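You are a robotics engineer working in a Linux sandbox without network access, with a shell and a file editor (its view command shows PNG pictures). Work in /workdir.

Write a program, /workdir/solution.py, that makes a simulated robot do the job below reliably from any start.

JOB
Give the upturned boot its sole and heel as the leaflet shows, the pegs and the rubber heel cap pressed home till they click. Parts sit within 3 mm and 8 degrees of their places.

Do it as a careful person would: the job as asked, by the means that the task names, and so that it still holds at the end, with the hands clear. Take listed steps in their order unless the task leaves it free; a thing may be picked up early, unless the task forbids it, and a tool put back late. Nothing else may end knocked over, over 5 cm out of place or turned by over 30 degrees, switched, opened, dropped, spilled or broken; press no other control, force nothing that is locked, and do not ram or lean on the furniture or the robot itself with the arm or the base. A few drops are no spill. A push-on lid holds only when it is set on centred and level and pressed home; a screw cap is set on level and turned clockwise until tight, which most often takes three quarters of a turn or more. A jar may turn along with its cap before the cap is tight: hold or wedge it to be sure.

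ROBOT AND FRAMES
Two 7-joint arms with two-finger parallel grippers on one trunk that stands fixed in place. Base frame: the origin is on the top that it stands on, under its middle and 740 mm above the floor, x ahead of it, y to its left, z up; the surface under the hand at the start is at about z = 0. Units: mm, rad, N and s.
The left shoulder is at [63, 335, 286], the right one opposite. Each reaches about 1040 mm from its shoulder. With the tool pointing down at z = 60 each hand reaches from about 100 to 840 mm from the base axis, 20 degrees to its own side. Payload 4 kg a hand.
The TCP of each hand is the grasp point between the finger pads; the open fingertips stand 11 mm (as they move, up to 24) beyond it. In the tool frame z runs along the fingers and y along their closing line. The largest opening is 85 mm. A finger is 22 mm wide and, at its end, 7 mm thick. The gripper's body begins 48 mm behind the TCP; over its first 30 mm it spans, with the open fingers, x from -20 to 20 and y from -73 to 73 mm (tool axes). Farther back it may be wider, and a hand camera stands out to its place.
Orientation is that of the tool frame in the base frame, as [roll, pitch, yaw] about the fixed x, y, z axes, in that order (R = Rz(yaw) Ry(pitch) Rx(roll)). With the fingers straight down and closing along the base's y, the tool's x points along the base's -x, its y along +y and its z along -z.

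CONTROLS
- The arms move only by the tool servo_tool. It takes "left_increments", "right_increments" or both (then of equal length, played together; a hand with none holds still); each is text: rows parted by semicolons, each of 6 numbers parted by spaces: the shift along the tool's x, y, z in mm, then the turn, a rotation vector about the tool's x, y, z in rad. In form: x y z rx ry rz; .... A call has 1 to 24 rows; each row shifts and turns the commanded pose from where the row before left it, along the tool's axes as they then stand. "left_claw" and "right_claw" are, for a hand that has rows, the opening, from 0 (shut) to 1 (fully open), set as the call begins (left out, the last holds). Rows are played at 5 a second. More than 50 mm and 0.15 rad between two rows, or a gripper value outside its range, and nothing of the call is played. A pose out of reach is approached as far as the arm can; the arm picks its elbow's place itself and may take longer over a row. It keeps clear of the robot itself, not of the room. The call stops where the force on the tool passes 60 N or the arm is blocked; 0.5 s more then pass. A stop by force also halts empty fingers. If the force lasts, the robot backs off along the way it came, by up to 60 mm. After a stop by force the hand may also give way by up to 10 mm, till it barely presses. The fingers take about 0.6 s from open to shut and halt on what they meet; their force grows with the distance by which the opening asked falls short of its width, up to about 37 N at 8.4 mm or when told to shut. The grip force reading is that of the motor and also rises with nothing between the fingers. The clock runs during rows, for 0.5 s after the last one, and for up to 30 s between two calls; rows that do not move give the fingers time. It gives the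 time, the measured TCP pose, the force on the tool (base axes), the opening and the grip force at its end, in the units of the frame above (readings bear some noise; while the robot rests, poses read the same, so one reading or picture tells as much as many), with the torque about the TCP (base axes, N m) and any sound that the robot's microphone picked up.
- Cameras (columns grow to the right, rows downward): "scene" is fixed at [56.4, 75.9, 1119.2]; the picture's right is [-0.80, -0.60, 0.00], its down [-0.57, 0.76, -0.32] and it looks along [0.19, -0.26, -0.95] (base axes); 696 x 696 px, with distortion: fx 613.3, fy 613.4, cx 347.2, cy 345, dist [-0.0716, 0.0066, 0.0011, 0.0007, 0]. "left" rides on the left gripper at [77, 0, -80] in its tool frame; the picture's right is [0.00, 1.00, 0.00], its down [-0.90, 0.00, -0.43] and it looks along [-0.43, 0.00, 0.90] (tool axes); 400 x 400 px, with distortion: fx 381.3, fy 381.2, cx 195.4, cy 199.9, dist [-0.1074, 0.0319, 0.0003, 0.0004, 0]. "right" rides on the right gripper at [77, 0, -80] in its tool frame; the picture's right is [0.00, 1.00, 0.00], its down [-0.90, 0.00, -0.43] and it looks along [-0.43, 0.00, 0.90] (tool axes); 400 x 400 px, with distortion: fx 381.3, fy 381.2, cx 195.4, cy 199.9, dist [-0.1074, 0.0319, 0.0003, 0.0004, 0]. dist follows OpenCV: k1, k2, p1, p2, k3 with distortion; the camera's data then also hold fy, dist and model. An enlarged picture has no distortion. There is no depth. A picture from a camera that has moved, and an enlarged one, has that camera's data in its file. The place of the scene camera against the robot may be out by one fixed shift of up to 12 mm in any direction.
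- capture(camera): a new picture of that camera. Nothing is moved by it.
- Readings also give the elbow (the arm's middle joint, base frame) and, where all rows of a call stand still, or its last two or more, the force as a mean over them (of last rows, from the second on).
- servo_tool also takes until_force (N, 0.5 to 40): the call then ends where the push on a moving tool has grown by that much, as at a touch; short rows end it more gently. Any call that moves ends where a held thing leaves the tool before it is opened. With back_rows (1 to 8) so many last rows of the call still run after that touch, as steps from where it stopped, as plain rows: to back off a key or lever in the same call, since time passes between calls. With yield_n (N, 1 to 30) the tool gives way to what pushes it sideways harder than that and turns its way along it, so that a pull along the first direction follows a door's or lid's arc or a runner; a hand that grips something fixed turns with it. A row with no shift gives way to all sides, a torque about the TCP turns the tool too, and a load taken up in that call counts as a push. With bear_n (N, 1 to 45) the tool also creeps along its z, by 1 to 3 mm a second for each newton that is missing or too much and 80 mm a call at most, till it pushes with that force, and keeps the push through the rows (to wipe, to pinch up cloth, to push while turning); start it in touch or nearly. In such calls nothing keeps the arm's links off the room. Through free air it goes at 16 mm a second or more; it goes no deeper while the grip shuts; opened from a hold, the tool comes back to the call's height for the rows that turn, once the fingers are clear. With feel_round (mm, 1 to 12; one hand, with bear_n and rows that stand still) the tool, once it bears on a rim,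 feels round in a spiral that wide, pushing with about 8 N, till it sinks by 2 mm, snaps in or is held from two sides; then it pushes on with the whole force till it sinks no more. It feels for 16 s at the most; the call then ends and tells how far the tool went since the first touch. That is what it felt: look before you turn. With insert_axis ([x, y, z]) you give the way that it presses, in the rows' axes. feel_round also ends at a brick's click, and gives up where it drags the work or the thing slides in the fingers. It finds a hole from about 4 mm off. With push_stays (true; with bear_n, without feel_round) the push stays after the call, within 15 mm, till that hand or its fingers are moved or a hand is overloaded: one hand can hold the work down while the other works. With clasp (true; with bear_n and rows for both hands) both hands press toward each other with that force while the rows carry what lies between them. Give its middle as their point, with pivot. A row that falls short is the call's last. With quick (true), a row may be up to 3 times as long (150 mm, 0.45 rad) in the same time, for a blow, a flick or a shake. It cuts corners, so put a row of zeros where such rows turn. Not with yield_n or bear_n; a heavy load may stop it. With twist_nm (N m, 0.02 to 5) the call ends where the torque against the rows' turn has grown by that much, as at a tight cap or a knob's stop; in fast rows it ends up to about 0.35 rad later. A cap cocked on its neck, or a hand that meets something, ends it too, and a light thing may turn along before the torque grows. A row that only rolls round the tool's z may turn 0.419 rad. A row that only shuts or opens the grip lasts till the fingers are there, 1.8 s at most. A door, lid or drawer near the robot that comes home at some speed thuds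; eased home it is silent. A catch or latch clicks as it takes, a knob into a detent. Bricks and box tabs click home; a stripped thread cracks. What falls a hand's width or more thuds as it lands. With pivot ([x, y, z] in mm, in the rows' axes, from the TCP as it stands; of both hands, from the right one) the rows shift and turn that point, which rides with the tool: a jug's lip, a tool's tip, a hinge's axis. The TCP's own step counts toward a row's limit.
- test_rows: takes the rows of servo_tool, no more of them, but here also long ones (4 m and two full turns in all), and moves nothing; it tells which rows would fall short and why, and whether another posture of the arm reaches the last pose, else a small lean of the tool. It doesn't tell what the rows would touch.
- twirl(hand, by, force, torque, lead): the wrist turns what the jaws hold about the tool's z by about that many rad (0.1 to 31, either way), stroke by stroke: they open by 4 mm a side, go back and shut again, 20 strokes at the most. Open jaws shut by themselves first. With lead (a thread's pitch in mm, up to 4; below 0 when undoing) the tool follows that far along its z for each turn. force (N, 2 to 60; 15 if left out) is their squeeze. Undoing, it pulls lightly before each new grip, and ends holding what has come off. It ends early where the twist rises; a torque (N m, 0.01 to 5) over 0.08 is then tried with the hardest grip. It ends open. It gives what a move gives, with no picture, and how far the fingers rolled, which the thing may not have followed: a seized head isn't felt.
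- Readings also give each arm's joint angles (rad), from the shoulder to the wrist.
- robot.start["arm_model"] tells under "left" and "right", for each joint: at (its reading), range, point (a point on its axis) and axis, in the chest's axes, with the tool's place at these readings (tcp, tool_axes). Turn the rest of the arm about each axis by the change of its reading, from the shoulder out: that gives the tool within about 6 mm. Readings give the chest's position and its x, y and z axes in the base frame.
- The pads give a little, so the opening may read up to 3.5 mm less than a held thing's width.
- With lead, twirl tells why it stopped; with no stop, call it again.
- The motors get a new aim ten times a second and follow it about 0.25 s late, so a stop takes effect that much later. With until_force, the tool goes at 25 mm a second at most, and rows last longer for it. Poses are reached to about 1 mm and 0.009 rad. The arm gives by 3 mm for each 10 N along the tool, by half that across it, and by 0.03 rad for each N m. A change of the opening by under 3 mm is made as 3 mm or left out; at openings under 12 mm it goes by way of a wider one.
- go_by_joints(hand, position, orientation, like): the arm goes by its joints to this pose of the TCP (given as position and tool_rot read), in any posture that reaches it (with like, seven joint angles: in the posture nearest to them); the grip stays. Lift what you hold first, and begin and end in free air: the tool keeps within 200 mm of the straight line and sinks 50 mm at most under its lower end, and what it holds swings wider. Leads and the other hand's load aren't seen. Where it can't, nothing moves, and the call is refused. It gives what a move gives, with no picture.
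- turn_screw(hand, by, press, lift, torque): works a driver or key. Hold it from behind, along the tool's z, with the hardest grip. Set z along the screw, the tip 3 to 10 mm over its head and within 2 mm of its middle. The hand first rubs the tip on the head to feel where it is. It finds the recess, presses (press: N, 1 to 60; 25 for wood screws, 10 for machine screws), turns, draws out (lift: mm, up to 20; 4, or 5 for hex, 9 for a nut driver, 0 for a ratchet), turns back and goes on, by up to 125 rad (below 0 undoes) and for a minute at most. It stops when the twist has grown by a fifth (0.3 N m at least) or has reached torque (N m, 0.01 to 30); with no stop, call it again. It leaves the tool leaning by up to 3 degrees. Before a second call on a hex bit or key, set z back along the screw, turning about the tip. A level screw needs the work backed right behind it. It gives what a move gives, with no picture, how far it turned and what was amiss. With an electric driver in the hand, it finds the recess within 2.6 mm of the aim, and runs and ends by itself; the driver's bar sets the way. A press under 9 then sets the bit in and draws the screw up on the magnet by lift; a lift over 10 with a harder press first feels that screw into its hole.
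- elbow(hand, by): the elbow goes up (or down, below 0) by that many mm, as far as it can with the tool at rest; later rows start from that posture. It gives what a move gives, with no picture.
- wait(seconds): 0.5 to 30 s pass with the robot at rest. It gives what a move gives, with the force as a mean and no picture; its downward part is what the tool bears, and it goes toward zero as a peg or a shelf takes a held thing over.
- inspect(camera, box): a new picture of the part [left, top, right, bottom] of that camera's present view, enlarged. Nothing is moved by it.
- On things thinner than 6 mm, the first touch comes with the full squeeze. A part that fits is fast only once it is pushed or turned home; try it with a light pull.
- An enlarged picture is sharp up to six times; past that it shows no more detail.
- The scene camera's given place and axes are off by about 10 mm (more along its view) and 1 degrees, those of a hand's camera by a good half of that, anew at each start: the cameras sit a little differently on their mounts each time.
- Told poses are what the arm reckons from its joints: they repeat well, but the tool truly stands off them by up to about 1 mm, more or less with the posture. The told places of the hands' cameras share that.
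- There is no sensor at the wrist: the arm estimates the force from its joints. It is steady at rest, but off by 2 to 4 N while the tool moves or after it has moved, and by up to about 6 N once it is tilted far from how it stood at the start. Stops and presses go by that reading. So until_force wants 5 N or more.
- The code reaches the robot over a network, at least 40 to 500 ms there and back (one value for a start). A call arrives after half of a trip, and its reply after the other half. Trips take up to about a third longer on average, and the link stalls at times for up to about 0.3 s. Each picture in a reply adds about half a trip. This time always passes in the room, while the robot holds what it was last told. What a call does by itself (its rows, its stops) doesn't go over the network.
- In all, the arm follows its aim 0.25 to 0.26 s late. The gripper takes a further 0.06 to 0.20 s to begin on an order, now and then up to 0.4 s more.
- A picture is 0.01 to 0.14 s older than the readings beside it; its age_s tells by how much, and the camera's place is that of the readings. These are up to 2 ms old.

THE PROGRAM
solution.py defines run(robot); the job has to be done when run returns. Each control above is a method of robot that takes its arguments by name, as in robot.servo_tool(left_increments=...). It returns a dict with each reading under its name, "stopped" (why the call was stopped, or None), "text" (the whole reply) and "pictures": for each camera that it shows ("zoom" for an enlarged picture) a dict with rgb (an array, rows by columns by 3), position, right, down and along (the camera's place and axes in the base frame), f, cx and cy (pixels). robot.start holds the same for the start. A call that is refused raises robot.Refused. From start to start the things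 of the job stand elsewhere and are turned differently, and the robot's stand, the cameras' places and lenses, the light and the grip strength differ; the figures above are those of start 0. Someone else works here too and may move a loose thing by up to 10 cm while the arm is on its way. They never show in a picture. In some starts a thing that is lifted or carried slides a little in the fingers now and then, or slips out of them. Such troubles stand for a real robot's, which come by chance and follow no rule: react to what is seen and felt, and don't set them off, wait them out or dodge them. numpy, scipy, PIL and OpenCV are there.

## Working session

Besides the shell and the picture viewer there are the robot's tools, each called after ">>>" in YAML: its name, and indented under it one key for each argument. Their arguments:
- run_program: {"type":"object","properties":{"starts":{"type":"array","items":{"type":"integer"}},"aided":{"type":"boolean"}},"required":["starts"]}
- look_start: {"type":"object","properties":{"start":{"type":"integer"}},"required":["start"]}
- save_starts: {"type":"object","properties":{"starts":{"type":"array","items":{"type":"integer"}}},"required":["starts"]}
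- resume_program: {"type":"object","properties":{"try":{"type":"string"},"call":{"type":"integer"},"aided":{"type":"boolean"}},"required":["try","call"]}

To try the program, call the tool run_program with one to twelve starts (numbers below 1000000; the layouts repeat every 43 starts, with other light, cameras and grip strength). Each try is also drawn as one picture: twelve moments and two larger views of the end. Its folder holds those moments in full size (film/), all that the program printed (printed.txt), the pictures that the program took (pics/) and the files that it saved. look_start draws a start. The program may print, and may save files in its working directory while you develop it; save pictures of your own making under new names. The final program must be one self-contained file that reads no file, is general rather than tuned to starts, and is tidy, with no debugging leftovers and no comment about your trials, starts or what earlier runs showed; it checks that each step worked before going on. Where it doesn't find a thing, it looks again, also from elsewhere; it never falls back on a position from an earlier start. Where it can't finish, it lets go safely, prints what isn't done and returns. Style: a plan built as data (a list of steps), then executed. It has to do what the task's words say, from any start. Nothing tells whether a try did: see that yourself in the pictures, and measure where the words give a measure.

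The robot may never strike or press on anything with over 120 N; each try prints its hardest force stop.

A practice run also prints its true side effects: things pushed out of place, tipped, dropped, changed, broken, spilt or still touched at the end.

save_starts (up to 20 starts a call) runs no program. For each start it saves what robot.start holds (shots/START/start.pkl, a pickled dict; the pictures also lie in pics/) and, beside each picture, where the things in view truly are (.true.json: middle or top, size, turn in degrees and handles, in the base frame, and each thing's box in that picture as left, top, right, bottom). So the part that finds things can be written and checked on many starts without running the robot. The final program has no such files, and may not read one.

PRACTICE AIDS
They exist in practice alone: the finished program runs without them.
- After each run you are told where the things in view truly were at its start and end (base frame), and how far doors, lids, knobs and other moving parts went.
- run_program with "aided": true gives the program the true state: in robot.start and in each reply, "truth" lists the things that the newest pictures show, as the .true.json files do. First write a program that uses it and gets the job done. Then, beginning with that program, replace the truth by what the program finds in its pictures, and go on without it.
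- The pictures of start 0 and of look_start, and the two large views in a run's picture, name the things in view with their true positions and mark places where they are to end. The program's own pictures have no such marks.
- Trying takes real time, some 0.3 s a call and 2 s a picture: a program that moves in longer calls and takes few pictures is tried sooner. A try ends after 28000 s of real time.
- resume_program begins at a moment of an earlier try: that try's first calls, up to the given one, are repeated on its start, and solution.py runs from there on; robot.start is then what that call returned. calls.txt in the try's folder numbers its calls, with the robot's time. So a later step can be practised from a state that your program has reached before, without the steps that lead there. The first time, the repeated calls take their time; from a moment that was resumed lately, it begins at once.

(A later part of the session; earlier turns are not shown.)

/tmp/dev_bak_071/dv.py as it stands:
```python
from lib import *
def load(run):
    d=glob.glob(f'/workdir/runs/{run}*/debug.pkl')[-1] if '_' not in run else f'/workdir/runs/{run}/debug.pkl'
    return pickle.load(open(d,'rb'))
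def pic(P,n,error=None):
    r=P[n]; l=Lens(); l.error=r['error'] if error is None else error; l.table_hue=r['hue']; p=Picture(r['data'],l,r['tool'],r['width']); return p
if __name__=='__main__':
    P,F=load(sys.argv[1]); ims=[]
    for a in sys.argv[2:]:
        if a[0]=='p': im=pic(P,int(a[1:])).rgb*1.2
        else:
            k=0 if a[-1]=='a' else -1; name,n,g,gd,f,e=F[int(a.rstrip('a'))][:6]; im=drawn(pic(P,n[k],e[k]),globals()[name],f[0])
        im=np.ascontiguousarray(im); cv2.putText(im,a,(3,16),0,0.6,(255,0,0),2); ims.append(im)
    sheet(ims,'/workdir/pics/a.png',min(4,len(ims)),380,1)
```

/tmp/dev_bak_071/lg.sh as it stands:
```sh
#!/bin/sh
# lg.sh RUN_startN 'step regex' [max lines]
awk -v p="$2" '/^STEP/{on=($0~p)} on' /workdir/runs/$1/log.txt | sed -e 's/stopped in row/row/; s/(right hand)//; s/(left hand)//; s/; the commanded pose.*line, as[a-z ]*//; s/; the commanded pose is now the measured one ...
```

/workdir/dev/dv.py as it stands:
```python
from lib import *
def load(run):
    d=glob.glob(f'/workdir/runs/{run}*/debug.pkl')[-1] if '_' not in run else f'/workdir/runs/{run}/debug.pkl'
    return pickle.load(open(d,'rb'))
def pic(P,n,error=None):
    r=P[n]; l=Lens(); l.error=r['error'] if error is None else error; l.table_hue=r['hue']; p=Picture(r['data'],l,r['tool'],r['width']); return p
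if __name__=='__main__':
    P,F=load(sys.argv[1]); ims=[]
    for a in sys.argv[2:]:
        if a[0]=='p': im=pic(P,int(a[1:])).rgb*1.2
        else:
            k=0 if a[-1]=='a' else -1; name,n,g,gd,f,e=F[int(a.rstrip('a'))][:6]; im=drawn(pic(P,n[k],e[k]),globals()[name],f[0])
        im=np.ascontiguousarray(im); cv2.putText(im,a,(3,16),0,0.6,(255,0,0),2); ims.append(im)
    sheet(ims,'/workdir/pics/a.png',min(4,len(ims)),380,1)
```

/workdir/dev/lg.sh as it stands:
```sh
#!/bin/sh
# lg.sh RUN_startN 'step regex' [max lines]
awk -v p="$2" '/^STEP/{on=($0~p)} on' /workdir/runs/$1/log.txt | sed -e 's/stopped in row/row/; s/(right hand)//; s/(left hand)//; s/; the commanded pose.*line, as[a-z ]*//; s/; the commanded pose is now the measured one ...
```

```bash
cd /workdir && cut -c1-220 runs/076_start135/log.txt | head -80
```

```text
STEP cork filler call 9
   fit0 CORK p[9] (322.74 -42.27 149.79 | 6.60 0.13 -89.78) sup 1.00 moved [-0.34  0.49  1.28  6.6   0.13  0.02]
>>> check False
  r reach t367 #11 [321.8 -42.6 222.2] err [-0.28 -0.12  0.29  0.21 -0.11  0.  ] w52.1/0 F[-1. -0.  1.]   
  r line t370 #12 [321.8 -42.6 187.2] err [ 0.32  0.17 -0.31  0.21 -0.11  0.  ] w0.0/30 F[0. 0. 0.] {'opening': 0.0}  
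  r line t372 #13 [321.8 -42.6 177.2] err [ 0.31 -0.43 -2.61  0.21  0.11  0.06] w0.0/28 F[ 1. -2.  5.] {'until_force': 15.0}  
  r line t373 #14 [323.3 -40.  177.2] err [-0.47  1.58 -2.41  0.03 -0.11  0.17] w0.0/28 F[-1. -4.  7.] {'until_force': 15.0}  
  r line t374 #15 [320.3 -45.2 177.2] err [-0.18  0.48 -0.11  0.09 -0.17  0.  ] w0.0/30 F[ 1.  0. -0.] {'until_force': 15.0}  
  r line t376 #16 [320.3 -40.  177.2] err [-0.39 -0.42  0.39  0.09 -0.11  0.  ] w0.0/31 F[ 1. -1. -0.] {'until_force': 15.0}  
  r line t377 #17 [323.3 -45.2 177.2] err [-0.28 -0.02  0.29  0.21 -0.11  0.  ] w0.0/31 F[1. 0. 0.] {'until_force': 15.0}  
  r line t379 #18 [318.8 -42.6 177.2] err [-0.29 -0.32 -0.11  0.21 -0.11  0.  ] w0.0/30 F[ 1. -0.  0.] {'until_force': 15.0}  
  r line t380 #19 [324.8 -42.6 177.2] err [ 0.11 -0.53 -0.41  0.21 -0.11  0.  ] w0.0/31 F[ 0. -0.  1.] {'until_force': 15.0}  
  r line t382 #20 [321.8 -42.6 177.2] err [ 0.02 -0.03  0.29  0.21 -0.11  0.  ] w0.0/30 F[ 1. -0.  0.] {'until_force': 15.0}  
  r line t384 #21 [321.8 -42.6 222.2] err [-0.28  0.28 -0.41  0.21 -0.11  0.  ] w85.3/0 F[-0. -0. -1.] {'opening': 85.0}  
   fit1 CORK p[10] (322.16 -42.33 147.31 | -0.77 0.14 -89.20) sup 0.99 moved [-0.28  0.43 -1.17 -0.77  0.13  0.61]
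>>> cork filler: settle True
>>> settled True
  r reach t386 #23 [316.7 -44.6 210. ] err [-0.05  0.52  0.38 -0.09  0.03  0.  ] w85.3/0 F[ 1. -0.  0.]   
   fit2 CORK p[11] (321.96 -42.09 147.41 | -0.46 0.03 -89.17) sup 1.00 moved [-0.54  0.21 -1.07 -0.46  0.03  0.64]
>>> there [None, np.True_]
STEP leather midsole call 24
  l reach t390 #25 [263.8 384.7 202.3] err [ 0.09 -0.39  0.08 -0.21  0.23  0.  ] w14.7/0 F[1. 2. 2.]   
  l line t392 #26 [263.8 384.7 202.3] err [ 0.43 -0.09  0.08 -0.02 -0.17  0.06] w85.3/0 F[0. 2. 2.] {'opening': 85.0}  
   fit3 MIDSOLE p[12] (296.58 370.00 20.04 | 6.82 8.71 -176.92) sup 1.00 moved [-0.77 -0.66  6.81  6.58  8.88  2.55]
   fit4 MIDSOLE p[13] (296.72 370.06 20.65 | 6.77 8.80 -176.92) sup 1.00 moved [-0.22  0.01  0.45 -0.05  0.09 -0.01]
  grip left (15.04 0.02 22.13 | 180.00 20.00 180.00) pitch -20 cost 0.0 side 1 cpu 0.2
  r reach t397 #29 [ 460.  -330.3  400. ] err [-0.18  0.5  -0.13 -0.09  0.08  0.  ] w85.3/0 F[ 0. -0. -0.]   
  l reach t399 #30 [286.9 377.1  83.9] err [-0.06 -0.    0.13  0.13 -0.05 -0.03] w85.3/0 F[-0.  1.  0.]   
  l line t401 #31 [286.9 377.1  83.9] err [ 0.05  0.09  0.22  0.13 -0.05 -0.03] w59.2/0 F[-1.  1.  1.] {'opening': 59.0}  
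   fit5 MIDSOLE p[13, 14] (296.32 369.92 21.05 | 6.71 8.83 -176.91) sup 1.00 moved [ 0.34  0.2   0.41 -0.06  0.03  0.01]
  l line t403 #33 [282.5 374.4  63.9] err [-0.37 -0.16  0.21  0.1  -0.2   0.1 ] w59.2/0 F[-1.  0.  1.] {'until_force': 15.0}  
  l line t406 #34 [278.  371.5  40.5] err [-0.23  0.25  0.34  0.07 -0.19 -0.01] w59.2/0 F[0. 2. 2.] {'until_force': 8.0}  
  l line t408 #35 [278.  371.5  40.5] err [-0.07  0.28  0.11  0.07 -0.19 -0.01] w30.4/0 F[1. 2. 2.] {'opening': 30.0}  
  l line t410 #36 [278.  371.5  40.5] err [-0.19  0.19  0.02 -0.04 -0.19 -0.01] w59.2/0 F[0. 2. 2.] {'opening': 59.0}  
  l line t411 #37 [282.5 374.4  63.9] err [ 0.1   0.37  0.08  0.07 -0.08  0.  ] w59.2/0 F[-0.  1.  2.]   
>>> leather midsole: the fingers did not close on it
  l line t413 #38 [282.5 374.4  98.9] err [ 0.74  0.51 -0.23  0.07 -0.08  0.  ] w59.2/0 F[ 0. -0.  2.] {'until_force': 15.0}  
  l reach t416 #39 [266.5 372.3 209.6] err [ 0.28  0.14  0.27 -0.21 -0.11  0.07] w59.2/0 F[0. 1. 2.]   
  l line t418 #40 [266.5 372.3 209.6] err [ 0.28  0.34  0.07  0.03 -0.11 -0.05] w85.3/0 F[0. 1. 2.] {'opening': 85.0}  
   fit6 MIDSOLE p[15] (300.34 355.40 16.22 | 10.53 7.10 162.07) sup 1.00 moved [ 0.72 -1.04 -2.1  10.51  7.08 -0.58]
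   fit7 MIDSOLE p[16] (300.48 355.42 17.02 | 10.60 7.27 162.09) sup 1.00 moved [-0.2   0.06  0.53  0.07  0.18 -0.01]
  grip left (15.04 3.09 17.48 | -169.37 19.68 -176.38) pitch -20 cost 0.0 side 1 cpu 0.4
  l reach t422 #43 [293.8 358.2  76.6] err [ 0.14  0.52  0.2  -0.03 -0.11 -0.12] w85.3/0 F[ 0. -1.  2.]   
  l line t424 #44 [293.8 358.2  76.6] err [ 0.04  0.33  0.01  0.07  0.01 -0.18] w59.2/0 F[ 0. -1.  2.] {'opening': 59.0}  
   fit8 MIDSOLE p[16, 17] (299.98 355.69 17.35 | 10.67 7.30 162.10) sup 1.00 moved [ 0.52 -0.04  0.37  0.07  0.03  0.  ]
  l line t426 #46 [288.8 359.8  56.5] err [ 0.16 -0.3  -0.28  0.15 -0.02 -0.2 ] w59.2/0 F[-0. -0.  2.] {'until_force': 15.0}  
  l line t430 #47 [283.7 361.2  29.1] err [ 0.5  -0.01 -0.16  0.15 -0.02 -0.2 ] w59.2/0 F[-0.  1.  3.] {'until_force': 8.0}  
  l line t432 #48 [283.7 361.2  29.1] err [ 1.05 -0.71 -1.93  0.52  0.21 -0.31] w51.2/38 F[-0.  2.  5.] {'opening': 30.0}  
  l line t434 #49 [283.7 361.2  74.1] err [ 0.75  0.24  0.09  0.15  0.09 -0.2 ] w51.2/38 F[1. 0. 3.]   
   fit9 MIDSOLE p[18] (298.48 355.63 59.49 | 9.64 7.19 163.13) sup 0.99 moved [ 0.76  0.96 -1.03 -1.55  0.18  0.99]
  l reach t445 #52 [319.7  63.  205.3] err [ 0.67 -0.26 -0.09 -0.11 -0.3   0.09] w51.2/38 F[0. 1. 1.]   
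   fit10 MIDSOLE p[19] (317.93 76.54 189.87 | -0.06 -0.33 -89.76) sup 0.96 moved [ 0.2   0.64  0.76 -0.18 -0.03  0.08]
  l line t447 #54 [319.1  63.2 187.6] err [-0.45 -0.12  0.04  0.02  0.04 -0.16] w51.2/38 F[-1. -0. -0.] {'until_force': 10.0}  
  l line t449 #55 [319.1  63.2 177.6] err [-0.3   0.06 -0.15 -0.05  0.29 -0.09] w51.2/38 F[-1. -0.  1.] {'until_force': 8.0}  
   fit11 MIDSOLE p[20] (317.77 75.91 162.08 | 0.06 -0.08 -89.87) sup 0.94 moved [ 0.03 -0.12 -0.01  0.03 -0.38 -0.1 ]
  depth 7.2
  l line t452 #57 [319.1  63.2 170.6] err [ 0.1  -0.45 -0.18  0.08 -0.07  0.06] w51.2/38 F[-0. -0.  0.] {'until_force': 8.0}  
  l line t454 #58 [319.1  63.2 170.6] err [ 0.03 -0.38 -0.38 -0.04 -0.07  0.06] w60.9/0 F[-0. -0.  0.] {'opening': 60.2}  
  l line t455 #59 [319.1  63.2 215.6] err [-0.28  0.12 -0.99 -0.1  -0.07  0.06] w60.9/0 F[-2.  1. -1.]   
   fit12 MIDSOLE p[21] (318.15 76.36 147.53 | 0.14 1.53 -89.99) sup 0.92 moved [ 0.08  0.25  2.6   0.14  1.53 -0.15]
>>> leather midsole: attempt returned False
  l reach t459 #61 [300.3   1.3 349.6] err [-0.    0.19 -0.39 -0.05 -0.18 -0.1 ] w60.9/0 F[ 0. -1.  1.]   
  l line t461 #62 [300.3   1.3 349.6] err [-0.04 -0.01  0.02 -0.02 -0.18 -0.21] w85.3/0 F[ 0. -1.  1.] {'opening': 85.0}  
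   fit13 MIDSOLE p[22] (318.07 76.38 147.01 | -0.08 1.65 -90.06) sup 0.91 moved [ 0.78  1.27  1.89 -0.08  1.65 -0.06]
   fit14 MIDSOLE p[23] (318.03 76.23 147.16 | 0.22 1.95 -90.05) sup 0.90 moved [ 0.2  -0.08 -0.26  0.3   0.3   0.01]
  l reach t466 #65 [343.2   1.9 250.6] err [ 0.03 -0.21  0.12 -0.12  0.2  -0.16] w85.3/0 F[-1.  0.  1.]   
   fit15 MIDSOLE p[24] (317.58 76.71 147.34 | 0.35 1.45 -89.82) sup 0.91 moved [-0.29 -0.14  2.52  0.35  1.45  0.01]
  grip left (14.00 0.02 19.64 | 180.00 0.00 0.00) pitch 0 cost 0.0 side 1 cpu 0.1
  l reach t472 #67 [317.8  60.  211.3] err [ 0.04 -0.11  0.08 -0.02 -0.17 -0.15] w85.3/0 F[-1.  1.  2.]   
  l line t474 #68 [317.8  60.  211.3] err [ 0.14 -0.11  0.18 -0.02 -0.11 -0.27] w59.2/0 F[-1.  1.  2.] {'opening': 59.0}  
   fit16 MIDSOLE p[23, 25] (318.31 76.76 147.27 | -0.00 1.56 -90.04) sup 0.83 moved [-0.61  0.34  0.63 -0.22 -0.39  0.01]
  l line t476 #70 [318.3  61.6 190.5] err [-0.8   0.63  0.83  0.03 -0.04 -0.14] w59.2/0 F[-1.  1.  2.] {'until_force': 15.0}  
  l line t478 #71 [318.3  62.2 166.5] err [ 0.24  0.52  0.11  0.03 -0.04 -0.14] w59.2/0 F[1. 1. 2.] {'until_force': 8.0}  
  l line t480 #72 [318.3  62.2 166.5] err [ 0.33  0.72 -0.09  0.03 -0.04 -0.14] w51.2/38 F[-1.  1.  2.] {'opening': 30.0}  
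  l line t481 #73 [317.   61.8 167. ] err [ 0.74 -0.59  0.6   0.29 -0.07  0.2 ] w51.2/38 F[-0.  1.  2.] {'until_force': 7.0}  
  l line t483 #74 [317.   61.8 212. ] err [ 0.03  0.01 -0.2  -0.12 -0.13  0.09] w51.2/38 F[-1. -2.  1.]   
   fit17 MIDSOLE p[26] (318.10 76.23 192.02 | 1.22 0.20 -90.08) sup 0.99 moved [-0.03  0.01 -0.56  1.34  0.07 -0.15]
  l reach t485 #76 [317.1  61.8 209.6] err [ 0.21 -0.05  0.46  0.13 -0.13 -0.22] w51.2/38 F[-1. -1.  1.]   
   fit18 MIDSOLE p[27] (317.80 76.28 189.39 | 0.29 0.07 -89.58) sup 1.00 moved [-0.28  0.11  0.59  0.16 -0.06  0.03]
  l line t487 #78 [317.   61.5 192.1] err [-0.28  0.    0.15  0.29 -0.06 -0.2 ] w51.2/38 F[-2. -2.  2.] {'until_force': 10.0}  
```

View /workdir/runs/076_start135/film.png

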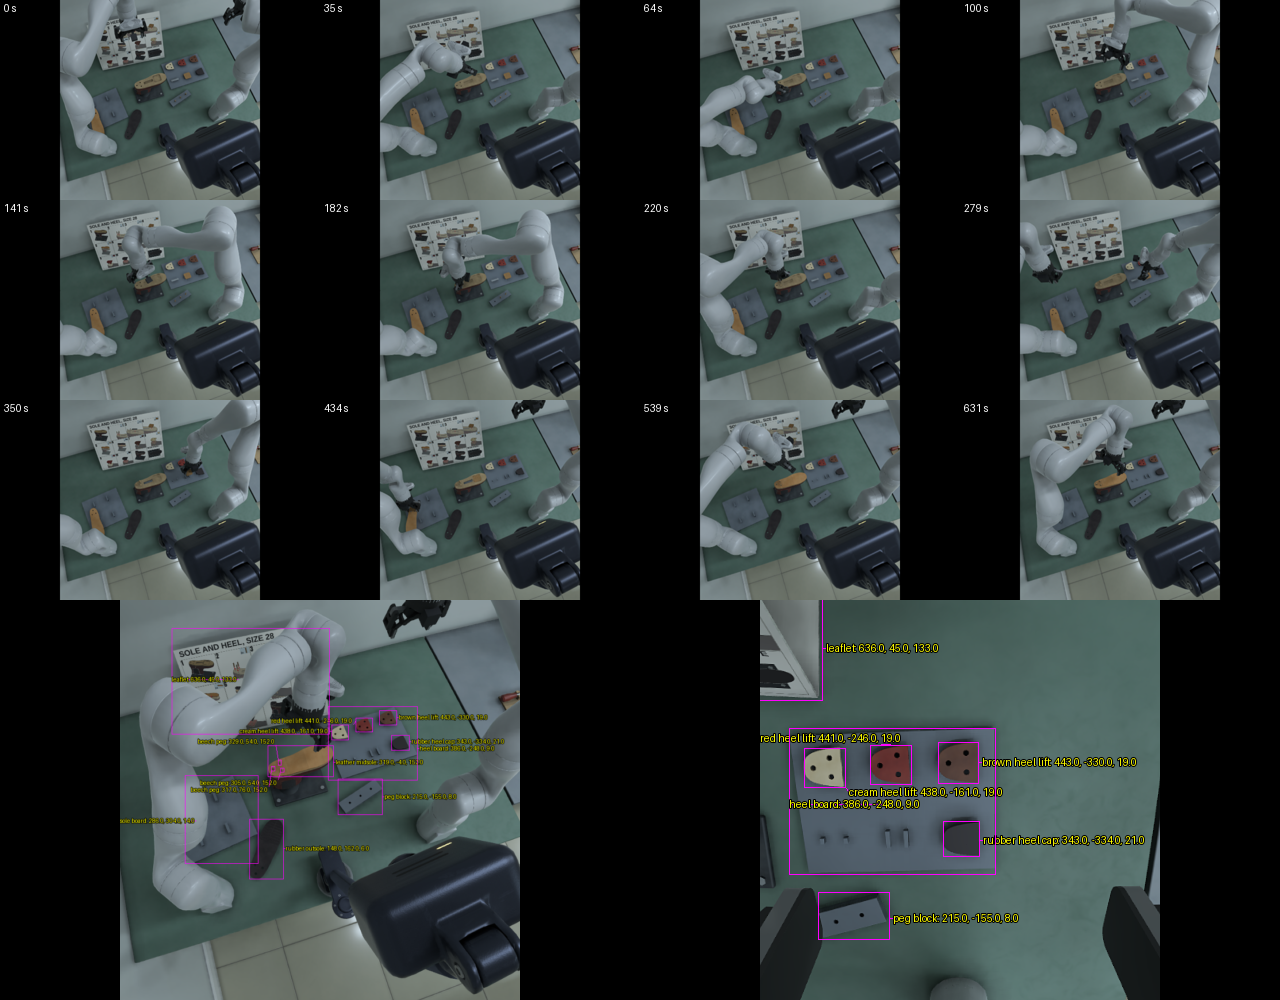

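```bash
cd /workdir && cat dev/dv2.py; dev/lg.sh 075_start135 'steel shank' 45 200; ls runs/076_start135/pics | head -40
```

```text
from dv import *
# dv2.py run:fit run:pN ...  (brightened)
ims=[]; cache={}
for a in sys.argv[1:]:
    run,k=a.split(':'); P,F=cache.setdefault(run,None) or load(run); cache[run]=(P,F)
    if k[0]=='p': im=pic(P,int(k[1:])).rgb*1.2
    else:
        name,n,g,gd,f,e=F[int(k)][:6]; p=pic(P,n[-1],e[-1]); p.rgb=255*(p.rgb/255)**0.6; im=drawn(p,globals()[name or 'OUTSOLE'],f[0])
    im=np.ascontiguousarray(im); cv2.putText(im,a[4:],(3,16),0,0.5,(255,0,0),1); ims.append(im)
sheet(ims,'/workdir/pics/a.png',min(4,len(ims)),380,1)
STEP steel shank call 114
 l reach t273 #115 [320.8 259.8 330. ] err [-0.49 -0.68 -0.1 0.09 -0.11 -0.1 ] w14.7/0 F[-2. -1. 2.] 
 r reach t279 #116 [ 328. -188.9 138.9] err [-0.23 0.24 -0.25 0.32 0.11 0.01] w85.3/0 F[ 2. -0. 1.] 
 fit40 SHANK p[40] (339.81 -165.37 15.42 | 0.00 -0.03 91.72) sup 1.00 moved [ 0.22 -0.34 -1.58 0. -0.03 1.72]
 fit41 SHANK p[41] (339.74 -165.43 15.80 | -0.05 -0.15 91.67) sup 1.00 moved [-0.06 0.07 0.38 -0.05 -0.12 -0.06]
 grip right (0.05 -0.00 25.18 | 180.00 10.00 180.00) pitch -10 cost 0.0 side 1 cpu 0.2
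 l reach t283 #119 [446.4 433.2 400. ] err [ 0.47 -0.56 0.18 0.19 -0.09 0.1 ] w14.7/0 F[-2. -0. 1.] 
 r reach t293 #120 [ 339.9 -173.4 85.3] err [-0.41 -0. -0.15 -0.13 -0.16 0.08] w85.3/0 F[ 1. 0. -1.] 
 r line t295 #121 [ 339.9 -173.4 85.3] err [-0.39 -0. -0.05 -0.13 -0.16 0.08] w20.8/0 F[ 1. 0. -1.] {'opening': 21.0} 
 fit42 SHANK p[41, 42] (339.71 -165.36 16.21 | -0.10 -0.07 91.68) sup 1.00 moved [ 0.07 0.03 0.4 -0.04 0.08 0.02]
 r line t297 #123 [ 339.7 -169.5 65. ] err [ 0.34 0.55 -0.04 -0.17 -0.24 0.11] w20.8/0 F[ 0. 1. -0.] u15 
 r line t300 #124 [ 339.7 -165.3 41.4] err [ 0.16 -0.03 -0.55 -0.17 -0.24 0.11] w20.8/0 F[ 0. 0. -1.] u8 
 r line t302 #125 [ 339.7 -165.3 41.4] err [ 0.06 0.07 -0.53 -0.17 -0.24 0.11] w12.0/38 F[ 0. 0. -1.] {'opening': 0.0} 
 r line t304 #126 [ 339.7 -165.3 86.4] err [ 0.35 0.67 0.03 -0.17 -0.24 0.11] w12.0/38 F[ 1. 0. -1.] 
 fit43 SHANK p[43] (339.92 -165.01 60.70 | -0.21 -0.01 91.65) sup 0.98 moved [ 0.53 -0.83 0.09 -0.11 0.06 -0.03]
 r reach t314 #129 [319.1 12.8 195. ] err [ 0.05 -0.25 0.25 0.01 0.19 0.02] w12.0/38 F[ 0. -1. -1.] 
 fit44 SHANK p[44] (317.05 6.71 170.30 | -0.11 -9.63 -90.51) sup 0.69 moved [ 1.28 -1.01 0.53 -0.22 -0.05 -0.67]
 fit45 SHANK p[44] (319.92 5.48 169.47 | 0.02 -10.30 -88.97) sup 0.93 moved [ 2.34 1.84 -0.5 0.16 -0.72 0.84]
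 r line t316 #131 [317.4 14.9 179.1] err [ 0.16 -0.01 0.3 -0.19 -0.13 0.19] w12.0/38 F[2. 0. 1.] u8 
 r line t318 #132 [317.4 14.9 173.7] err [-0.37 -0.11 0.28 -0.15 -0.13 0.14] w12.0/38 F[ 1. -0. 2.] u8 
 r line t320 #133 [317.4 14.9 173.7] err [-0.25 -0.01 0.02 -0.15 -0.13 0.14] w20.8/0 F[ 1. -0. 2.] {'opening': 21.0} 
 r line t321 #134 [317.4 14.9 218.7] err [-0.13 -0.51 -0.23 -0.23 0.04 0.25] w20.8/0 F[ 0. -1. -0.] 
 fit46 SHANK p[45] (318.09 7.97 141.71 | -0.03 -5.99 -89.72) sup 1.00 moved [-0.05 -0.22 -0.1 -0.01 3.79 0.09]
190_zoom.json
190_zoom.png
203_zoom.json
203_zoom.png
205_zoom.json
205_zoom.png
209_left.json
209_left.png
210_zoom.json
210_zoom.png
214_zoom.json
214_zoom.png
224_left.json
224_left.png
225_zoom.json
225_zoom.png
228_zoom.json
228_zoom.png
234_left.json
234_left.png
237_left.json
237_left.png
240_left.json
240_left.png
244_zoom.json
244_zoom.png
248_left.json
248_left.png
249_zoom.json
249_zoom.png
251_left.json
251_left.png
254_left.json
254_left.png
260_left.json
260_left.png
263_left.json
263_left.png
266_left.json
266_left.png
```

```bash
cd /workdir/dev && python3 dv2.py 075_start135:43 075_start135:44 075_start135:45 075_start135:46 075_start135:p45 075_start135:p46 076_start135:p9 076_start135:p11; cat /tmp/ck.py
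```

```text
import glob,re,sys
import numpy as np
np.set_printoptions(precision=2,suppress=True,linewidth=200)
rows=[]
for f in sorted(glob.glob('runs/0[4-7]*/log.txt')):
    L=open(f).read().split('STEP ')
    for s in L:
        if s.startswith(sys.argv[1]):
            ls=s.split('\n'); grip=None
            for i,l in enumerate(ls):
                m=re.match(r'\s+grip (\w+) \((.*?)\|(.*?)\)',l)
                if m: grip=(m[1][0],[float(v) for v in m[3].split()])
                if 'fit' in l and sys.argv[2] in l and i>3 and 'opening' in ls[i-2] and ' line ' in ls[i-1] and 'opening' not in ls[i-1] and grip:
                    mv=np.array([float(v) for v in re.search(r'moved \[(.*)\]',l)[1].split()]); p=[float(v) for v in re.search(r'\((.*)\)',l)[1].replace('|','').split()]
                    if p[2]<130: continue
                    flip=np.sign(np.sin(np.radians(p[5])))*-1
                    er=re.search(r'err \[(.*?)\]',ls[i-3]); er=np.array([float(v) for v in er[1].split()])[:3] if er else np.zeros(3)
                    rows.append((f[5:17],grip[0],round((grip[1][2]+(180 if flip<0 else 0))%360),mv*[flip,flip,1,flip,flip,1],er))
                    break
for yaw in sorted({r[2] for r in rows}):
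    R=[r for r in rows if r[2]==yaw]; M=np.array([r[3] for r in R]); print('yaw',yaw,len(R),'mean',M.mean(0),'std',M.std(0),'err',np.mean([r[4] for r in R],0),np.std([r[4] for r in R],0))
for r in rows:
    if np.abs(r[3][3:5]).max()>2.5 or abs(r[3][2])>2.2: print(*r)
```

View /workdir/pics/a.png

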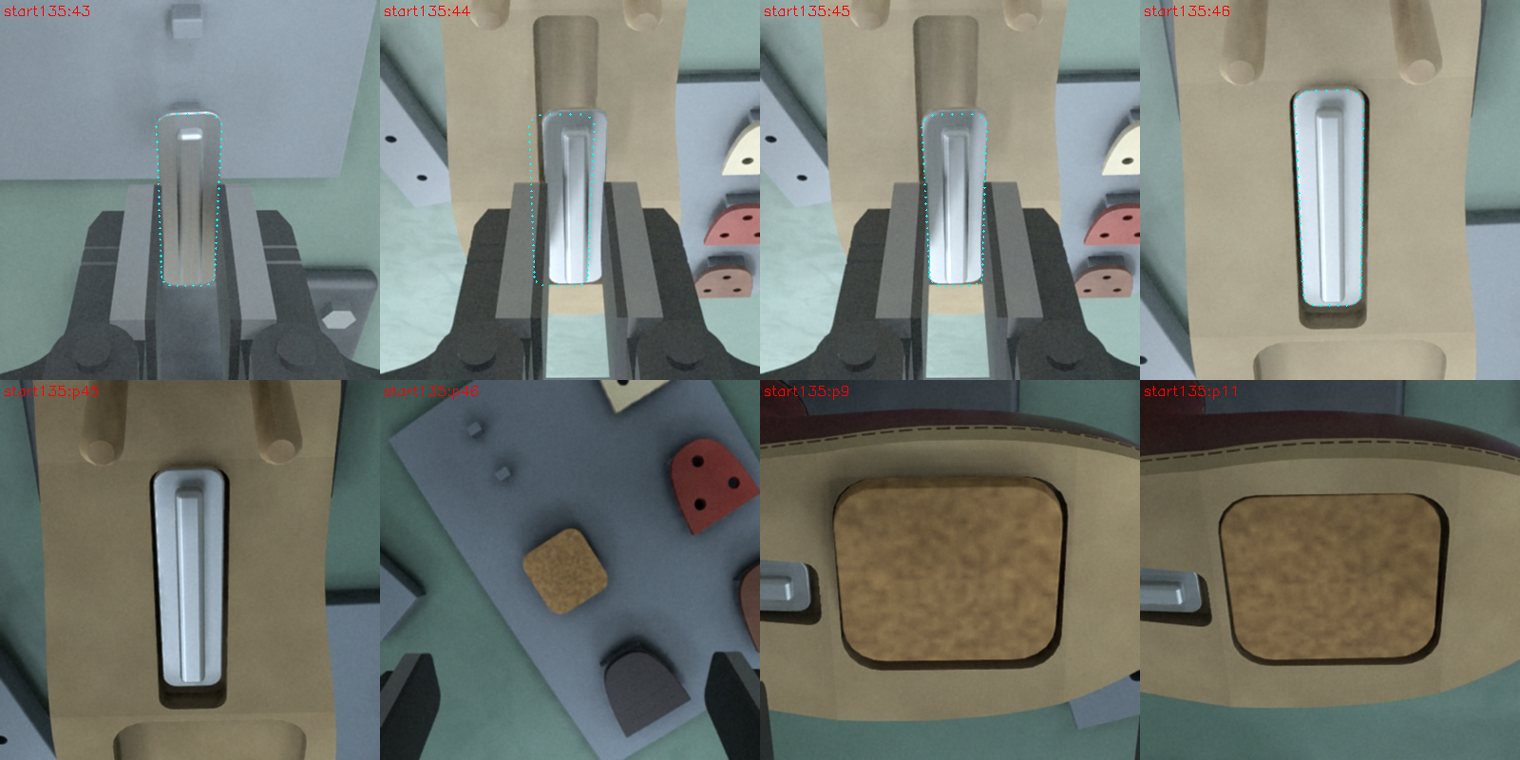

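```bash
cd /workdir && python3 /tmp/ck.py 'steel shank' SHANK; for s in 129 130 131 132 133 134 137 138 139 140; do echo $s; dev/lg.sh 075_start$s 'steel shank' 60 200 | grep -E 'fit' | tail -3; done; cat dev/p2*.py
```

```text
yaw 0 12 mean [-0.45 -0.15  1.09  0.08 -0.31 -0.13] std [0.21 0.37 0.85 0.32 0.84 0.33] err [ 0.1  -0.04 -0.19] [0.22 0.25 0.4 ]
yaw 180 31 mean [ 0.06 -0.02  0.03  0.07  0.11 -0.09] std [0.18 0.34 0.74 0.14 0.79 0.43] err [-0.07  0.01  0.02] [0.32 0.3  0.37]
075_start132 l 0 [-0.87 -0.73  3.19 -0.89  0.51  0.09] [ 0.09 -0.03 -0.04]
075_start135 r 180 [-0.05 -0.22 -0.1  -0.01  3.79  0.09] [-0.37 -0.11  0.28]
129
 fit39 SHANK p[42] (366.57 -369.65 61.74 | 0.22 0.36 94.58) sup 0.96 moved [0.95 0.57 0.17 0.37 0.73 0.44]
 fit40 SHANK p[43] (316.58 -141.04 168.92 | 0.52 -9.73 -90.36) sup 0.96 moved [-0.5 -0.37 -0.13 0.55 -0.12 -0.15]
 fit41 SHANK p[44] (316.42 -141.75 139.79 | 0.05 -9.33 -89.67) sup 1.00 moved [ 0.07 -0.32 -1.46 0.1 0.44 0.34]
130
 fit38 SHANK p[41] (338.67 -128.18 61.60 | -0.06 1.01 89.38) sup 1.00 moved [ 0.17 -0.23 -0.06 -0.17 1.02 -0.25]
 fit39 SHANK p[42] (266.93 108.20 169.39 | -0.04 8.38 90.45) sup 1.00 moved [-0.58 -0.08 -0.03 -0.09 -1.51 0.27]
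 fit40 SHANK p[43] (267.04 108.32 141.94 | 0.12 10.08 90.49) sup 1.00 moved [-0.04 0.29 0.31 0.07 0.31 0.27]
131
 fit39 SHANK p[42] (343.80 -327.91 61.39 | 0.20 -0.57 99.61) sup 0.97 moved [ 0.12 0.08 0.22 1.05 -0.17 0.54]
 fit40 SHANK p[43] (316.94 -142.09 169.41 | 0.86 -9.52 -90.00) sup 0.93 moved [ 0.42 -0.03 0.01 0.67 0.16 -0.01]
 fit41 SHANK p[44] (316.32 -141.74 141.64 | -0.04 -9.48 -90.16) sup 1.00 moved [ 0.41 -0.65 0.18 -0.09 0.29 -0.31]
132
 fit47 SHANK p[50, 51] (265.95 10.95 144.87 | -0.22 4.70 90.10) sup 0.82 moved [ 0.92 -0.53 6.93 -0.15 4.88 0.12]
 fit48 SHANK p[52] (266.03 9.31 141.26 | 0.03 0.10 89.63) sup 0.97 moved [-1.06 0.39 3.32 0.03 0.1 -0.37]
 fit49 SHANK p[53] (266.54 10.49 135.96 | 0.02 0.88 90.25) sup 1.00 moved [ 1.21 -0.5 -5.29 -0.01 0.79 0.62]
133
 fit39 SHANK p[43] (354.03 -179.35 60.73 | 0.26 2.00 88.21) sup 0.88 moved [-0.14 -1.13 -0.04 0.24 2.17 -0.5 ]
 fit40 SHANK p[44] (316.48 58.73 169.86 | 0.14 9.43 89.78) sup 0.91 moved [-0.82 -0.04 -0.09 0.17 -0.18 -0.19]
 fit41 SHANK p[45] (317.00 58.85 141.72 | -0.12 9.51 90.70) sup 1.00 moved [ 0.05 -0.06 -0.26 -0.23 -0.26 0.65]
134
 fit43 SHANK p[42] (384.21 -345.51 62.18 | -0.97 1.44 90.92) sup 1.00 moved [ 0.24 -0.29 0.17 -0.34 1.34 0.12]
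 fit44 SHANK p[43] (318.06 -141.37 169.80 | -0.35 -10.53 -90.20) sup 1.00 moved [ 0.34 0.56 0.04 -0.21 -0.86 -0.02]
 fit45 SHANK p[44] (317.93 -141.40 140.98 | -0.11 -9.91 -89.81) sup 1.00 moved [ 0.05 0.08 -0.47 -0.06 -0.14 0.25]
137
 fit39 SHANK p[43] (370.49 -230.60 61.65 | 0.24 -0.34 84.10) sup 0.93 moved [-0.05 0.43 0. 0.35 -0.35 -0.29]
 fit40 SHANK p[44] (316.25 9.32 169.90 | 0.43 9.86 89.91) sup 0.96 moved [ 0.02 0.19 -0.03 0.2 0.12 0.03]
 fit41 SHANK p[45] (317.16 9.10 142.12 | -0.25 10.05 90.03) sup 1.00 moved [ 0.08 -0.02 0.13 -0.28 0.28 0.21]
138
 fit41 SHANK p[42] (361.33 -12.48 61.47 | -0.27 0.54 95.66) sup 1.00 moved [ 0.55 -0.24 0.03 0.06 0.75 0.17]
 fit42 SHANK p[43] (316.34 159.10 169.66 | 0.04 -9.53 -89.77) sup 0.97 moved [ 0.04 -0.26 0.14 0.11 0.01 0.21]
 fit43 SHANK p[44] (316.06 158.50 141.57 | 0.08 -8.63 -90.70) sup 1.00 moved [ 0.15 -0.5 -0.24 -0.02 1.14 -0.61]
139
 fit43 SHANK p[41] (310.43 -33.51 61.69 | 0.42 -0.88 96.47) sup 0.98 moved [-0.19 0.1 -0.14 0.64 -0.07 0.34]
 fit44 SHANK p[42] (266.35 107.70 170.18 | 0.34 9.49 89.68) sup 0.93 moved [ 0.21 0.04 0.25 0.41 -0.17 -0.1 ]
 fit45 SHANK p[43] (266.35 108.51 143.58 | -0.24 11.66 89.58) sup 1.00 moved [ 0.61 0.05 1.8 -0.18 1.89 -0.29]
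140
 fit38 SHANK p[42] (293.67 -122.87 61.34 | 0.31 -0.10 92.71) sup 0.97 moved [ 0.91 0.81 0.45 0.16 -0.03 0.06]
 fit39 SHANK p[43] (265.87 57.60 169.36 | 0.36 -10.67 -89.98) sup 0.97 moved [ 0.16 -0.01 -0.08 0.34 -0.89 -0.02]
 fit40 SHANK p[44] (266.25 57.56 142.23 | -0.04 -10.06 -90.17) sup 1.00 moved [ 0.1 0.15 1. -0.09 -0.29 -0.31]


# ------------------------------------------------------------------------------------------------------------ shapes
# The boot's frame has its origin in the rear peg hole, x toward the toe and z up. Soles, lifts and the cap have theirs
# under their rear hole, the other parts under their middle.

INSOLE = [(-12.4, 0), (-11, -9.2), (-5.4, -16.1), (5, -20.6), (20, -23.7), (40, -25.7), (58, -26.9), (76, -28.5),
          (94, -29.8), (112, -30.1), (130.1, -28.5), (146.4, -24.3), (158.6, -18.2), (167, -10.7), (171, -0.1),
          (170.6, 10.2), (165.5, 19.4), (155.9, 25.4), (141.9, 29.8), (126, 31.5), (110, 31.4), (93.9, 29.5),
          (77.9, 26.9), (66, 25.1), (56, 24.5), (40, 24.6), (20, 23.5), (5, 20.7), (-5.4, 16.1), (-11, 9.2)]
HOLES = [(22, -12), (22, 12), (0, 0)]
BREAST = 36.0           # where the flat front of the heel lies
SEAT_HEIGHT = 142.6     # of the boot's heel seat above the table
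RAMP = np.arctan2(9.42, 54.7)
PEG_LENGTH, PEG_RADIUS, PEG_CHAMFER, PEG_DEPTH = 34.5, 3.0, 1.2, 8.0
PEG_TOP = PEG_LENGTH - PEG_DEPTH

# A colour as log(red / green), log(blue / green) and log(green), each less that of the table, and their tolerances.
Colour = namedtuple("Colour", "red blue light hue_spread light_spread shiny", defaults=(0.06, 0.35, False))


def arch(x):
    """Height of the insole along the boot."""
    return np.interp(x, [39.3, 94, 141, 241], [0, 9.42, 9.42, -4.2])


def resample(loop, spacing):
    """Evenly spaced points along a closed polygon."""
    loop = np.vstack([loop, loop[:1]])
    run = np.r_[0, np.cumsum(length(np.diff(loop, axis=0)))]
    spots = np.linspace(0, run[-1], int(run[-1] / spacing), endpoint=False)
    return np.c_[np.interp(spots, run, loop[:, 0]), np.interp(spots, run, loop[:, 1])]


def sole_outline(margin):
    knots = np.array(INSOLE + INSOLE[:1])
    run = np.r_[0, np.cumsum(length(np.diff(knots, axis=0)))]
    curve, spots = CubicSpline(run, knots, bc_type="periodic"), np.arange(0, run[-1], 0.5)
    return curve(spots) + margin * unit(curve(spots, 1))[:, ::-1] * [1, -1]


def heel_outline(margin):
    outline = sole_outline(margin)
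    return outline[outline[:, 0] <= BREAST + 0.25]


def rounded_box(x, y, size_x, size_y, radius):
    angles = (np.arange(64) + 0.5) * np.pi / 32
    ring = np.c_[np.cos(angles), np.sin(angles)]
    return (x, y) + np.sign(ring) * (size_x / 2 - radius, size_y / 2 - radius) + radius * ring


def peg_holes(radius):
    return [rounded_box(x, y, 2 * radius, 2 * radius, radius) for x, y in HOLES]


class Plate:
    """A flat or arched part, given by the outlines in its upper face (all anticlockwise)."""

    shading = 0.6       # how much the log of the brightness varies over it

    def __init__(self, outline, thickness, colour, holes=(), pockets=(), arched=False, top=None):
        self.outline, self.holes, self.thickness, self.colour = outline, holes, thickness, colour
        self.top = thickness if top is None else top
        self.arched = arched
        self.size = np.ptp(outline[:, 0])
        self.middle = self.on_top((outline.min(0) + outline.max(0))[None] / 2)[0]
        loops = [(outline, 1, 1.2 + self.size / 80)] + [(loop, -1, 1.3) for loop in holes]
        edges = []
        for loop, side, spacing in loops + [(loop, -1, 4.0) for loop in pockets]:
            fine = self.on_top(resample(loop, spacing / 4))
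            tangents = unit(np.roll(fine, -1, axis=0) - np.roll(fine, 1, axis=0))
            edges.append(np.c_[fine, tangents, side * np.cross(tangents, UP), np.full(len(fine), side > 0)][::4])
        edges = np.vstack(edges)
        self.points, self.tangents, self.outward = edges[:, :3], edges[:, 3:6], edges[:, 6:9]
        self.walls = edges[:, 9] * thickness
        self.inner = (self.points - 2.0 * self.outward)[self.walls > 0]

    def on_top(self, places):
        return np.c_[places, self.top + self.arched * arch(places[:, 0])]

    def reshaped(self, along, across):
        """The part with its length and its width scaled; -1 across turns it over."""
        sign, centre = int(np.sign(across)), self.middle[:2] * [1, 0]
        outline, *holes = [(loop[::sign] - centre) * [along, across] + centre for loop in [self.outline, *self.holes]]
        return Plate(outline, self.thickness, self.colour, holes, arched=sign * self.arched)

    def edges(self, eye):
        """Points on the edges seen from the eye, their tangents, outward directions and the walls under them."""
        return self.points, self.tangents, self.outward, self.walls


class Peg:
    """A chamfered dowel along z."""

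    colour, arched, holes, shading = Colour(0.42, -0.2, -0.05, 0.12, 0.5), False, (), 3.0
    size = top = PEG_LENGTH
    middle = PEG_LENGTH / 2 * UP
    inner = np.outer(np.arange(2, PEG_LENGTH - 1), UP)

    def edges(self, eye):
        """The silhouette from the eye: two straight sides and the two rounded ends."""
        view = unit(self.middle - eye)
        side = unit(np.cross(view, UP))
        along = np.cross(side, view)
        heights = np.outer(np.linspace(2, PEG_LENGTH - 2, 26), UP)
        points = [heights + PEG_RADIUS * side, heights - PEG_RADIUS * side]
        outward = [np.tile(side, (26, 1)), np.tile(-side, (26, 1))]
        angles = np.linspace(25, 155, 9) * DEGREE
        for end, sign in ((0, -1), (PEG_LENGTH, 1)):
            normals = np.outer(np.cos(angles), side) + sign * np.outer(np.sin(angles), along)
            spokes = unit(normals * [1, 1, 0])
            face = end * UP + (PEG_RADIUS - PEG_CHAMFER) * spokes
            shoulder = (end - sign * PEG_CHAMFER) * UP + PEG_RADIUS * spokes
            points.append(np.where(np.sum((face - shoulder) * normals, axis=1, keepdims=True) > 0, face, shoulder))
            outward.append(normals)
        points, outward = np.vstack(points), np.vstack(outward)
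        tangents = np.cross(view, outward)
        tangents[:52] = UP
        return points, tangents, outward, np.zeros(len(points))


BOOT = Plate(sole_outline(0), 7.0, Colour(0.33, -0.175, 0.27), peg_holes(3.25), arched=True, top=0,
             pockets=[rounded_box(66.5, 0, 52, 14, 3.2), rounded_box(118, 3.5, 44, 42, 8.2)])
PEG_BLOCK = Plate(rounded_box(0, 0, 140, 40, 0.5), 16.0, Colour(0.125, 0.155, 0.03, 0.05))
PEG = Peg()
LYING = move(-PEG_LENGTH / 2, 0, PEG_RADIUS, pitch=np.pi / 2)       # a peg's pose when it lies on the origin
# How a loose peg looks from above, lying and standing, with its pose in that outline's frame.
PEG_OUTLINES = [(Plate(rounded_box(0, 0, PEG_LENGTH, 6, 1), PEG_RADIUS, PEG.colour), LYING),
                (Plate(rounded_box(0, 0, 7, 7, 3.5), 25.0, PEG.colour), move())]
SHANK = Plate(rounded_box(0, 0, 50, 12, 3.1), 1.5, Colour(0.17, 0.12, 0.45, 0.035, 0.4, shiny=True))
CORK = Plate(rounded_box(0, 0, 42, 40, 8.3), 4.0, Colour(0.48, -0.33, 0.03, 0.08))
MIDSOLE = Plate(sole_outline(1.5), 4.0, Colour(0.48, -0.32, 0.1, 0.07), peg_holes(3.5), arched=True)
OUTSOLE = Plate(sole_outline(1.5), 4.5, Colour(0.25, 0.115, -0.68), peg_holes(3.5), arched=True)
BROWN_LIFT = Plate(heel_outline(0.5), 4.4, Colour(0.55, -0.085, -0.5, 0.08), peg_holes(3.55))
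CREAM_LIFT = Plate(heel_outline(-0.33), 4.4, Colour(0.26, -0.085, 0.46), peg_holes(3.55))
RED_LIFT = Plate(heel_outline(-1.1), 4.4, Colour(0.92, 0.01, -0.66, 0.14), peg_holes(3.55))
CAP = Plate(heel_outline(-1.63), 6.6, Colour(0.245, 0.115, -0.65))
```

```bash
cd /workdir/dev && cat dv.py | head -40; sed -n 1,140p p3_vision.py
```

```text
from lib import *
def load(run):
    d=glob.glob(f'/workdir/runs/{run}*/debug.pkl')[-1] if '_' not in run else f'/workdir/runs/{run}/debug.pkl'
    return pickle.load(open(d,'rb'))
def pic(P,n,error=None):
    r=P[n]; l=Lens(); l.error=r['error'] if error is None else error; l.table_hue=r['hue']; p=Picture(r['data'],l,r['tool'],r['width']); return p
if __name__=='__main__':
    P,F=load(sys.argv[1]); ims=[]
    for a in sys.argv[2:]:
        if a[0]=='p': im=pic(P,int(a[1:])).rgb*1.2
        else:
            k=0 if a[-1]=='a' else -1; name,n,g,gd,f,e=F[int(a.rstrip('a'))][:6]; im=drawn(pic(P,n[k],e[k]),globals()[name],f[0])
        im=np.ascontiguousarray(im); cv2.putText(im,a,(3,16),0,0.6,(255,0,0),2); ims.append(im)
    sheet(ims,'/workdir/pics/a.png',min(4,len(ims)),380,1)


# ------------------------------------------------------------------------------------------------------------ vision

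# A measured pose, its covariance (shift and turn about the shape's middle), the share of the shape's edges that were
# found, and how far they lie off in the last picture.
Fit = namedtuple("Fit", "pose doubt support misfit")
Hint = namedtuple("Hint", "score pose")


def fingertip(width):
    """How far the fingertips stand beyond the TCP at an opening."""
    return np.sqrt(57.15 ** 2 - (width / 2 - 5.3) ** 2) - 32.5


def camera_pose(data):
    axes = np.c_[data["right"], data["down"], data["along"]]
    return pose(Rotation.from_matrix(axes).as_matrix(), data["position"])


def shades(rgb):
    """log(red / green), log(blue / green) and log(green) of colours."""
    logs = np.log(np.maximum(rgb, 0) + 4)
    return np.stack([logs[..., 0] - logs[..., 1], logs[..., 2] - logs[..., 1], logs[..., 1]], axis=-1)


class Lens:
    """What is learned about one camera: the error of its mount and the hue in which it shows the table."""

    def __init__(self):
        self.error = np.eye(4)
        self.hues = np.empty((0, 2))
        self.table_hue = np.array([-0.2, -0.1])

    def learn_hue(self, picture):
        hues = picture.shades[::6, ::6, :2].reshape(-1, 2)
        self.hues = np.vstack([self.hues, hues[(hues[:, 0] < -0.06) & (hues[:, 1] < 0.04)]])
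        if len(self.hues) > 400:
            greenness = -self.hues.sum(1)
            self.table_hue = np.median(self.hues[greenness >= np.percentile(greenness, 70)], axis=0)
            for _ in range(4):
                self.table_hue = self.hues[length(self.hues - self.table_hue) < 0.06].mean(0)


class Picture:
    """One picture with its camera's geometry.

    tool and width place the fingers, balls stand for an arm in the view, and bodies tells how far points are from
    what else may block it.
    """

    def __init__(self, data, lens, tool, width, balls=np.empty((0, 4)), bodies=None):
        self.lens, self.tool, self.width = lens, tool, width
        self.told = camera_pose(data)
        self.focal = np.array([data["f"], data.get("fy", data["f"])])
        self.centre = np.array([data["cx"], data["cy"]]) - 0.5
        self.distortion = np.array(data.get("dist", np.zeros(5)))
        self.rgb = cv2.GaussianBlur(np.float32(data["rgb"]), (0, 0), 0.6)
        self.shades = shades(cv2.GaussianBlur(self.rgb, (0, 0), 0.8))
        grid = np.stack(np.meshgrid(*[np.linspace(0, len(self.rgb) - 1, 80)] * 2), axis=-1)
        rays, offsets = self.rays(grid), balls[:, :3] - self.camera[:3, 3]
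        hidden = self.behind_fingers(self.camera[:3, 3] + 300 * rays)
        hidden |= np.any(rays @ offsets.T > np.sqrt(np.maximum(length(offsets) ** 2 - balls[:, 3] ** 2, 0)), axis=1)
        depth = np.full(len(rays), 0.0 if bodies else 1e4)
        for _ in range(30 if bodies else 0):
            depth += np.clip(bodies(self.camera[:3, 3] + depth[:, None] * rays) + 3, 0, 200)
        self.clear, self.depth = (cv2.resize(np.float32(image).reshape(80, 80), self.rgb.shape[1::-1])
                                  for image in (~hidden, depth))

    @property
    def camera(self):
        return self.told @ self.lens.error

    def project(self, points):
        """Pixels of points; those far off the view come out as -1."""
        local = apply(inverse(self.camera), points)
        depth = np.maximum(local[..., 2], 1e-3)
        x, y = local[..., 0] / depth, local[..., 1] / depth
        (k1, k2, p1, p2, _), r = self.distortion, x * x + y * y
        gain = 1 + k1 * r + k2 * r * r
        flat = np.stack([x * gain + 2 * p1 * x * y + p2 * (r + 2 * x * x),
                         y * gain + 2 * p2 * x * y + p1 * (r + 2 * y * y)], axis=-1)
        return np.where((r < 1.2)[..., None], flat * self.focal + self.centre, -1).astype(np.float32)

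    def behind_fingers(self, points):
        hidden = np.zeros(points.shape[:-1], bool)
        eye = apply(inverse(self.tool), self.camera[:3, 3])
        rays = apply(inverse(self.tool), points) - eye + 1e-6
        half, tip = self.width / 2, fingertip(self.width)
        for side, (deep, low) in product((1, -1), ((9, tip + 0.7), (16, tip - 5), (30, tip - 32))):
            sides = (np.array([[-12, side * (half - 0.3), -60], [12, side * (half + deep), low]]) - eye) / rays[:, None]
            enter, leave = sides.min(1).max(1), sides.max(1).min(1)
            hidden |= (enter < leave) & (enter < 1)
        return hidden

    def behind_bodies(self, points):
        """Which points of a grid lie low down and behind the boot or the robot's stand."""
        return (self.sample(self.depth, points)[0] < length(points - self.camera[:3, 3]) - 30) & (points[..., 2] < 100)

    def sample(self, image, points):
        """The values of an image of this picture at a grid of points, and which of the points are in the frame."""
        pixels = self.project(points)
        inside = np.all((pixels >= 0) & (pixels <= np.array(image.shape[1::-1]) - 1), axis=-1)
        values = cv2.remap(image, pixels.reshape(len(points), -1, 2), None, cv2.INTER_LINEAR)
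        return values.reshape(points.shape[:-1] + image.shape[2:]), inside

    def table(self):
        """Which pixels show the table."""
        return (length(self.shades[..., :2] - self.lens.table_hue) < 0.06) & (self.clear > 0.9)

    def likeness(self, colour):
        """How well each pixel matches a colour, from 0 to 1. A shiny one also counts by standing out from its ground."""
        misfit = hue_misfit = (length(self.shades[..., :2] - self.lens.table_hue - colour[:2]) / colour.hue_spread) ** 2
        table = self.table()
        if table.mean() > 0.04:
            light = self.shades[..., 2] - np.median(self.shades[..., 2][table])
            misfit = hue_misfit + ((light - colour.light) / colour.light_spread) ** 2
        glare = (self.rgb.min(-1) > 225) & (colour.light > 0.35)
        match = np.maximum(1 / (1 + (misfit / 2) ** 2), 0.8 * glare)
        if colour.shiny:
            change = self.shades - shades(np.float32(cv2.medianBlur(np.uint8(self.rgb), 61)))
            contrast = (length(change[..., :2]) / 0.05) ** 2 + (np.maximum(change[..., 2], 0) / 0.1) ** 2
            match = (match + np.maximum(1 / (1 + (hue_misfit / 3.3) ** 2), glare) * contrast / (1 + contrast)) / 2
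        return np.float32(match * self.clear)

    def rays(self, pixels):
        matrix = np.array([[self.focal[0], 0, self.centre[0]], [0, self.focal[1], self.centre[1]], [0, 0, 1]])
        flat = cv2.undistortPoints(np.float64(pixels).reshape(-1, 1, 2), matrix, self.distortion).reshape(-1, 2)
        return unit(np.c_[flat, np.ones(len(flat))]) @ self.camera[:3, :3].T

    def ground(self, mask, height=0.0):
        """Where the rays of the marked pixels meet a level plane; those that run nearly level are left out."""
        rays, eye = self.rays(np.argwhere(mask)[:, ::-1]) if mask.any() else np.empty((0, 3)), self.camera[:3, 3]
        rays = rays[rays[:, 2] < -0.3]
        return eye + rays * ((height - eye[2]) / rays[:, 2:])

    def trace(self, shape, frame, reach, keep):
        """Looks across each edge of a posed shape for where the shape's own colour ends.

        Gives the edge points and their directions across the view, how far out the edge was found, how far out the
```

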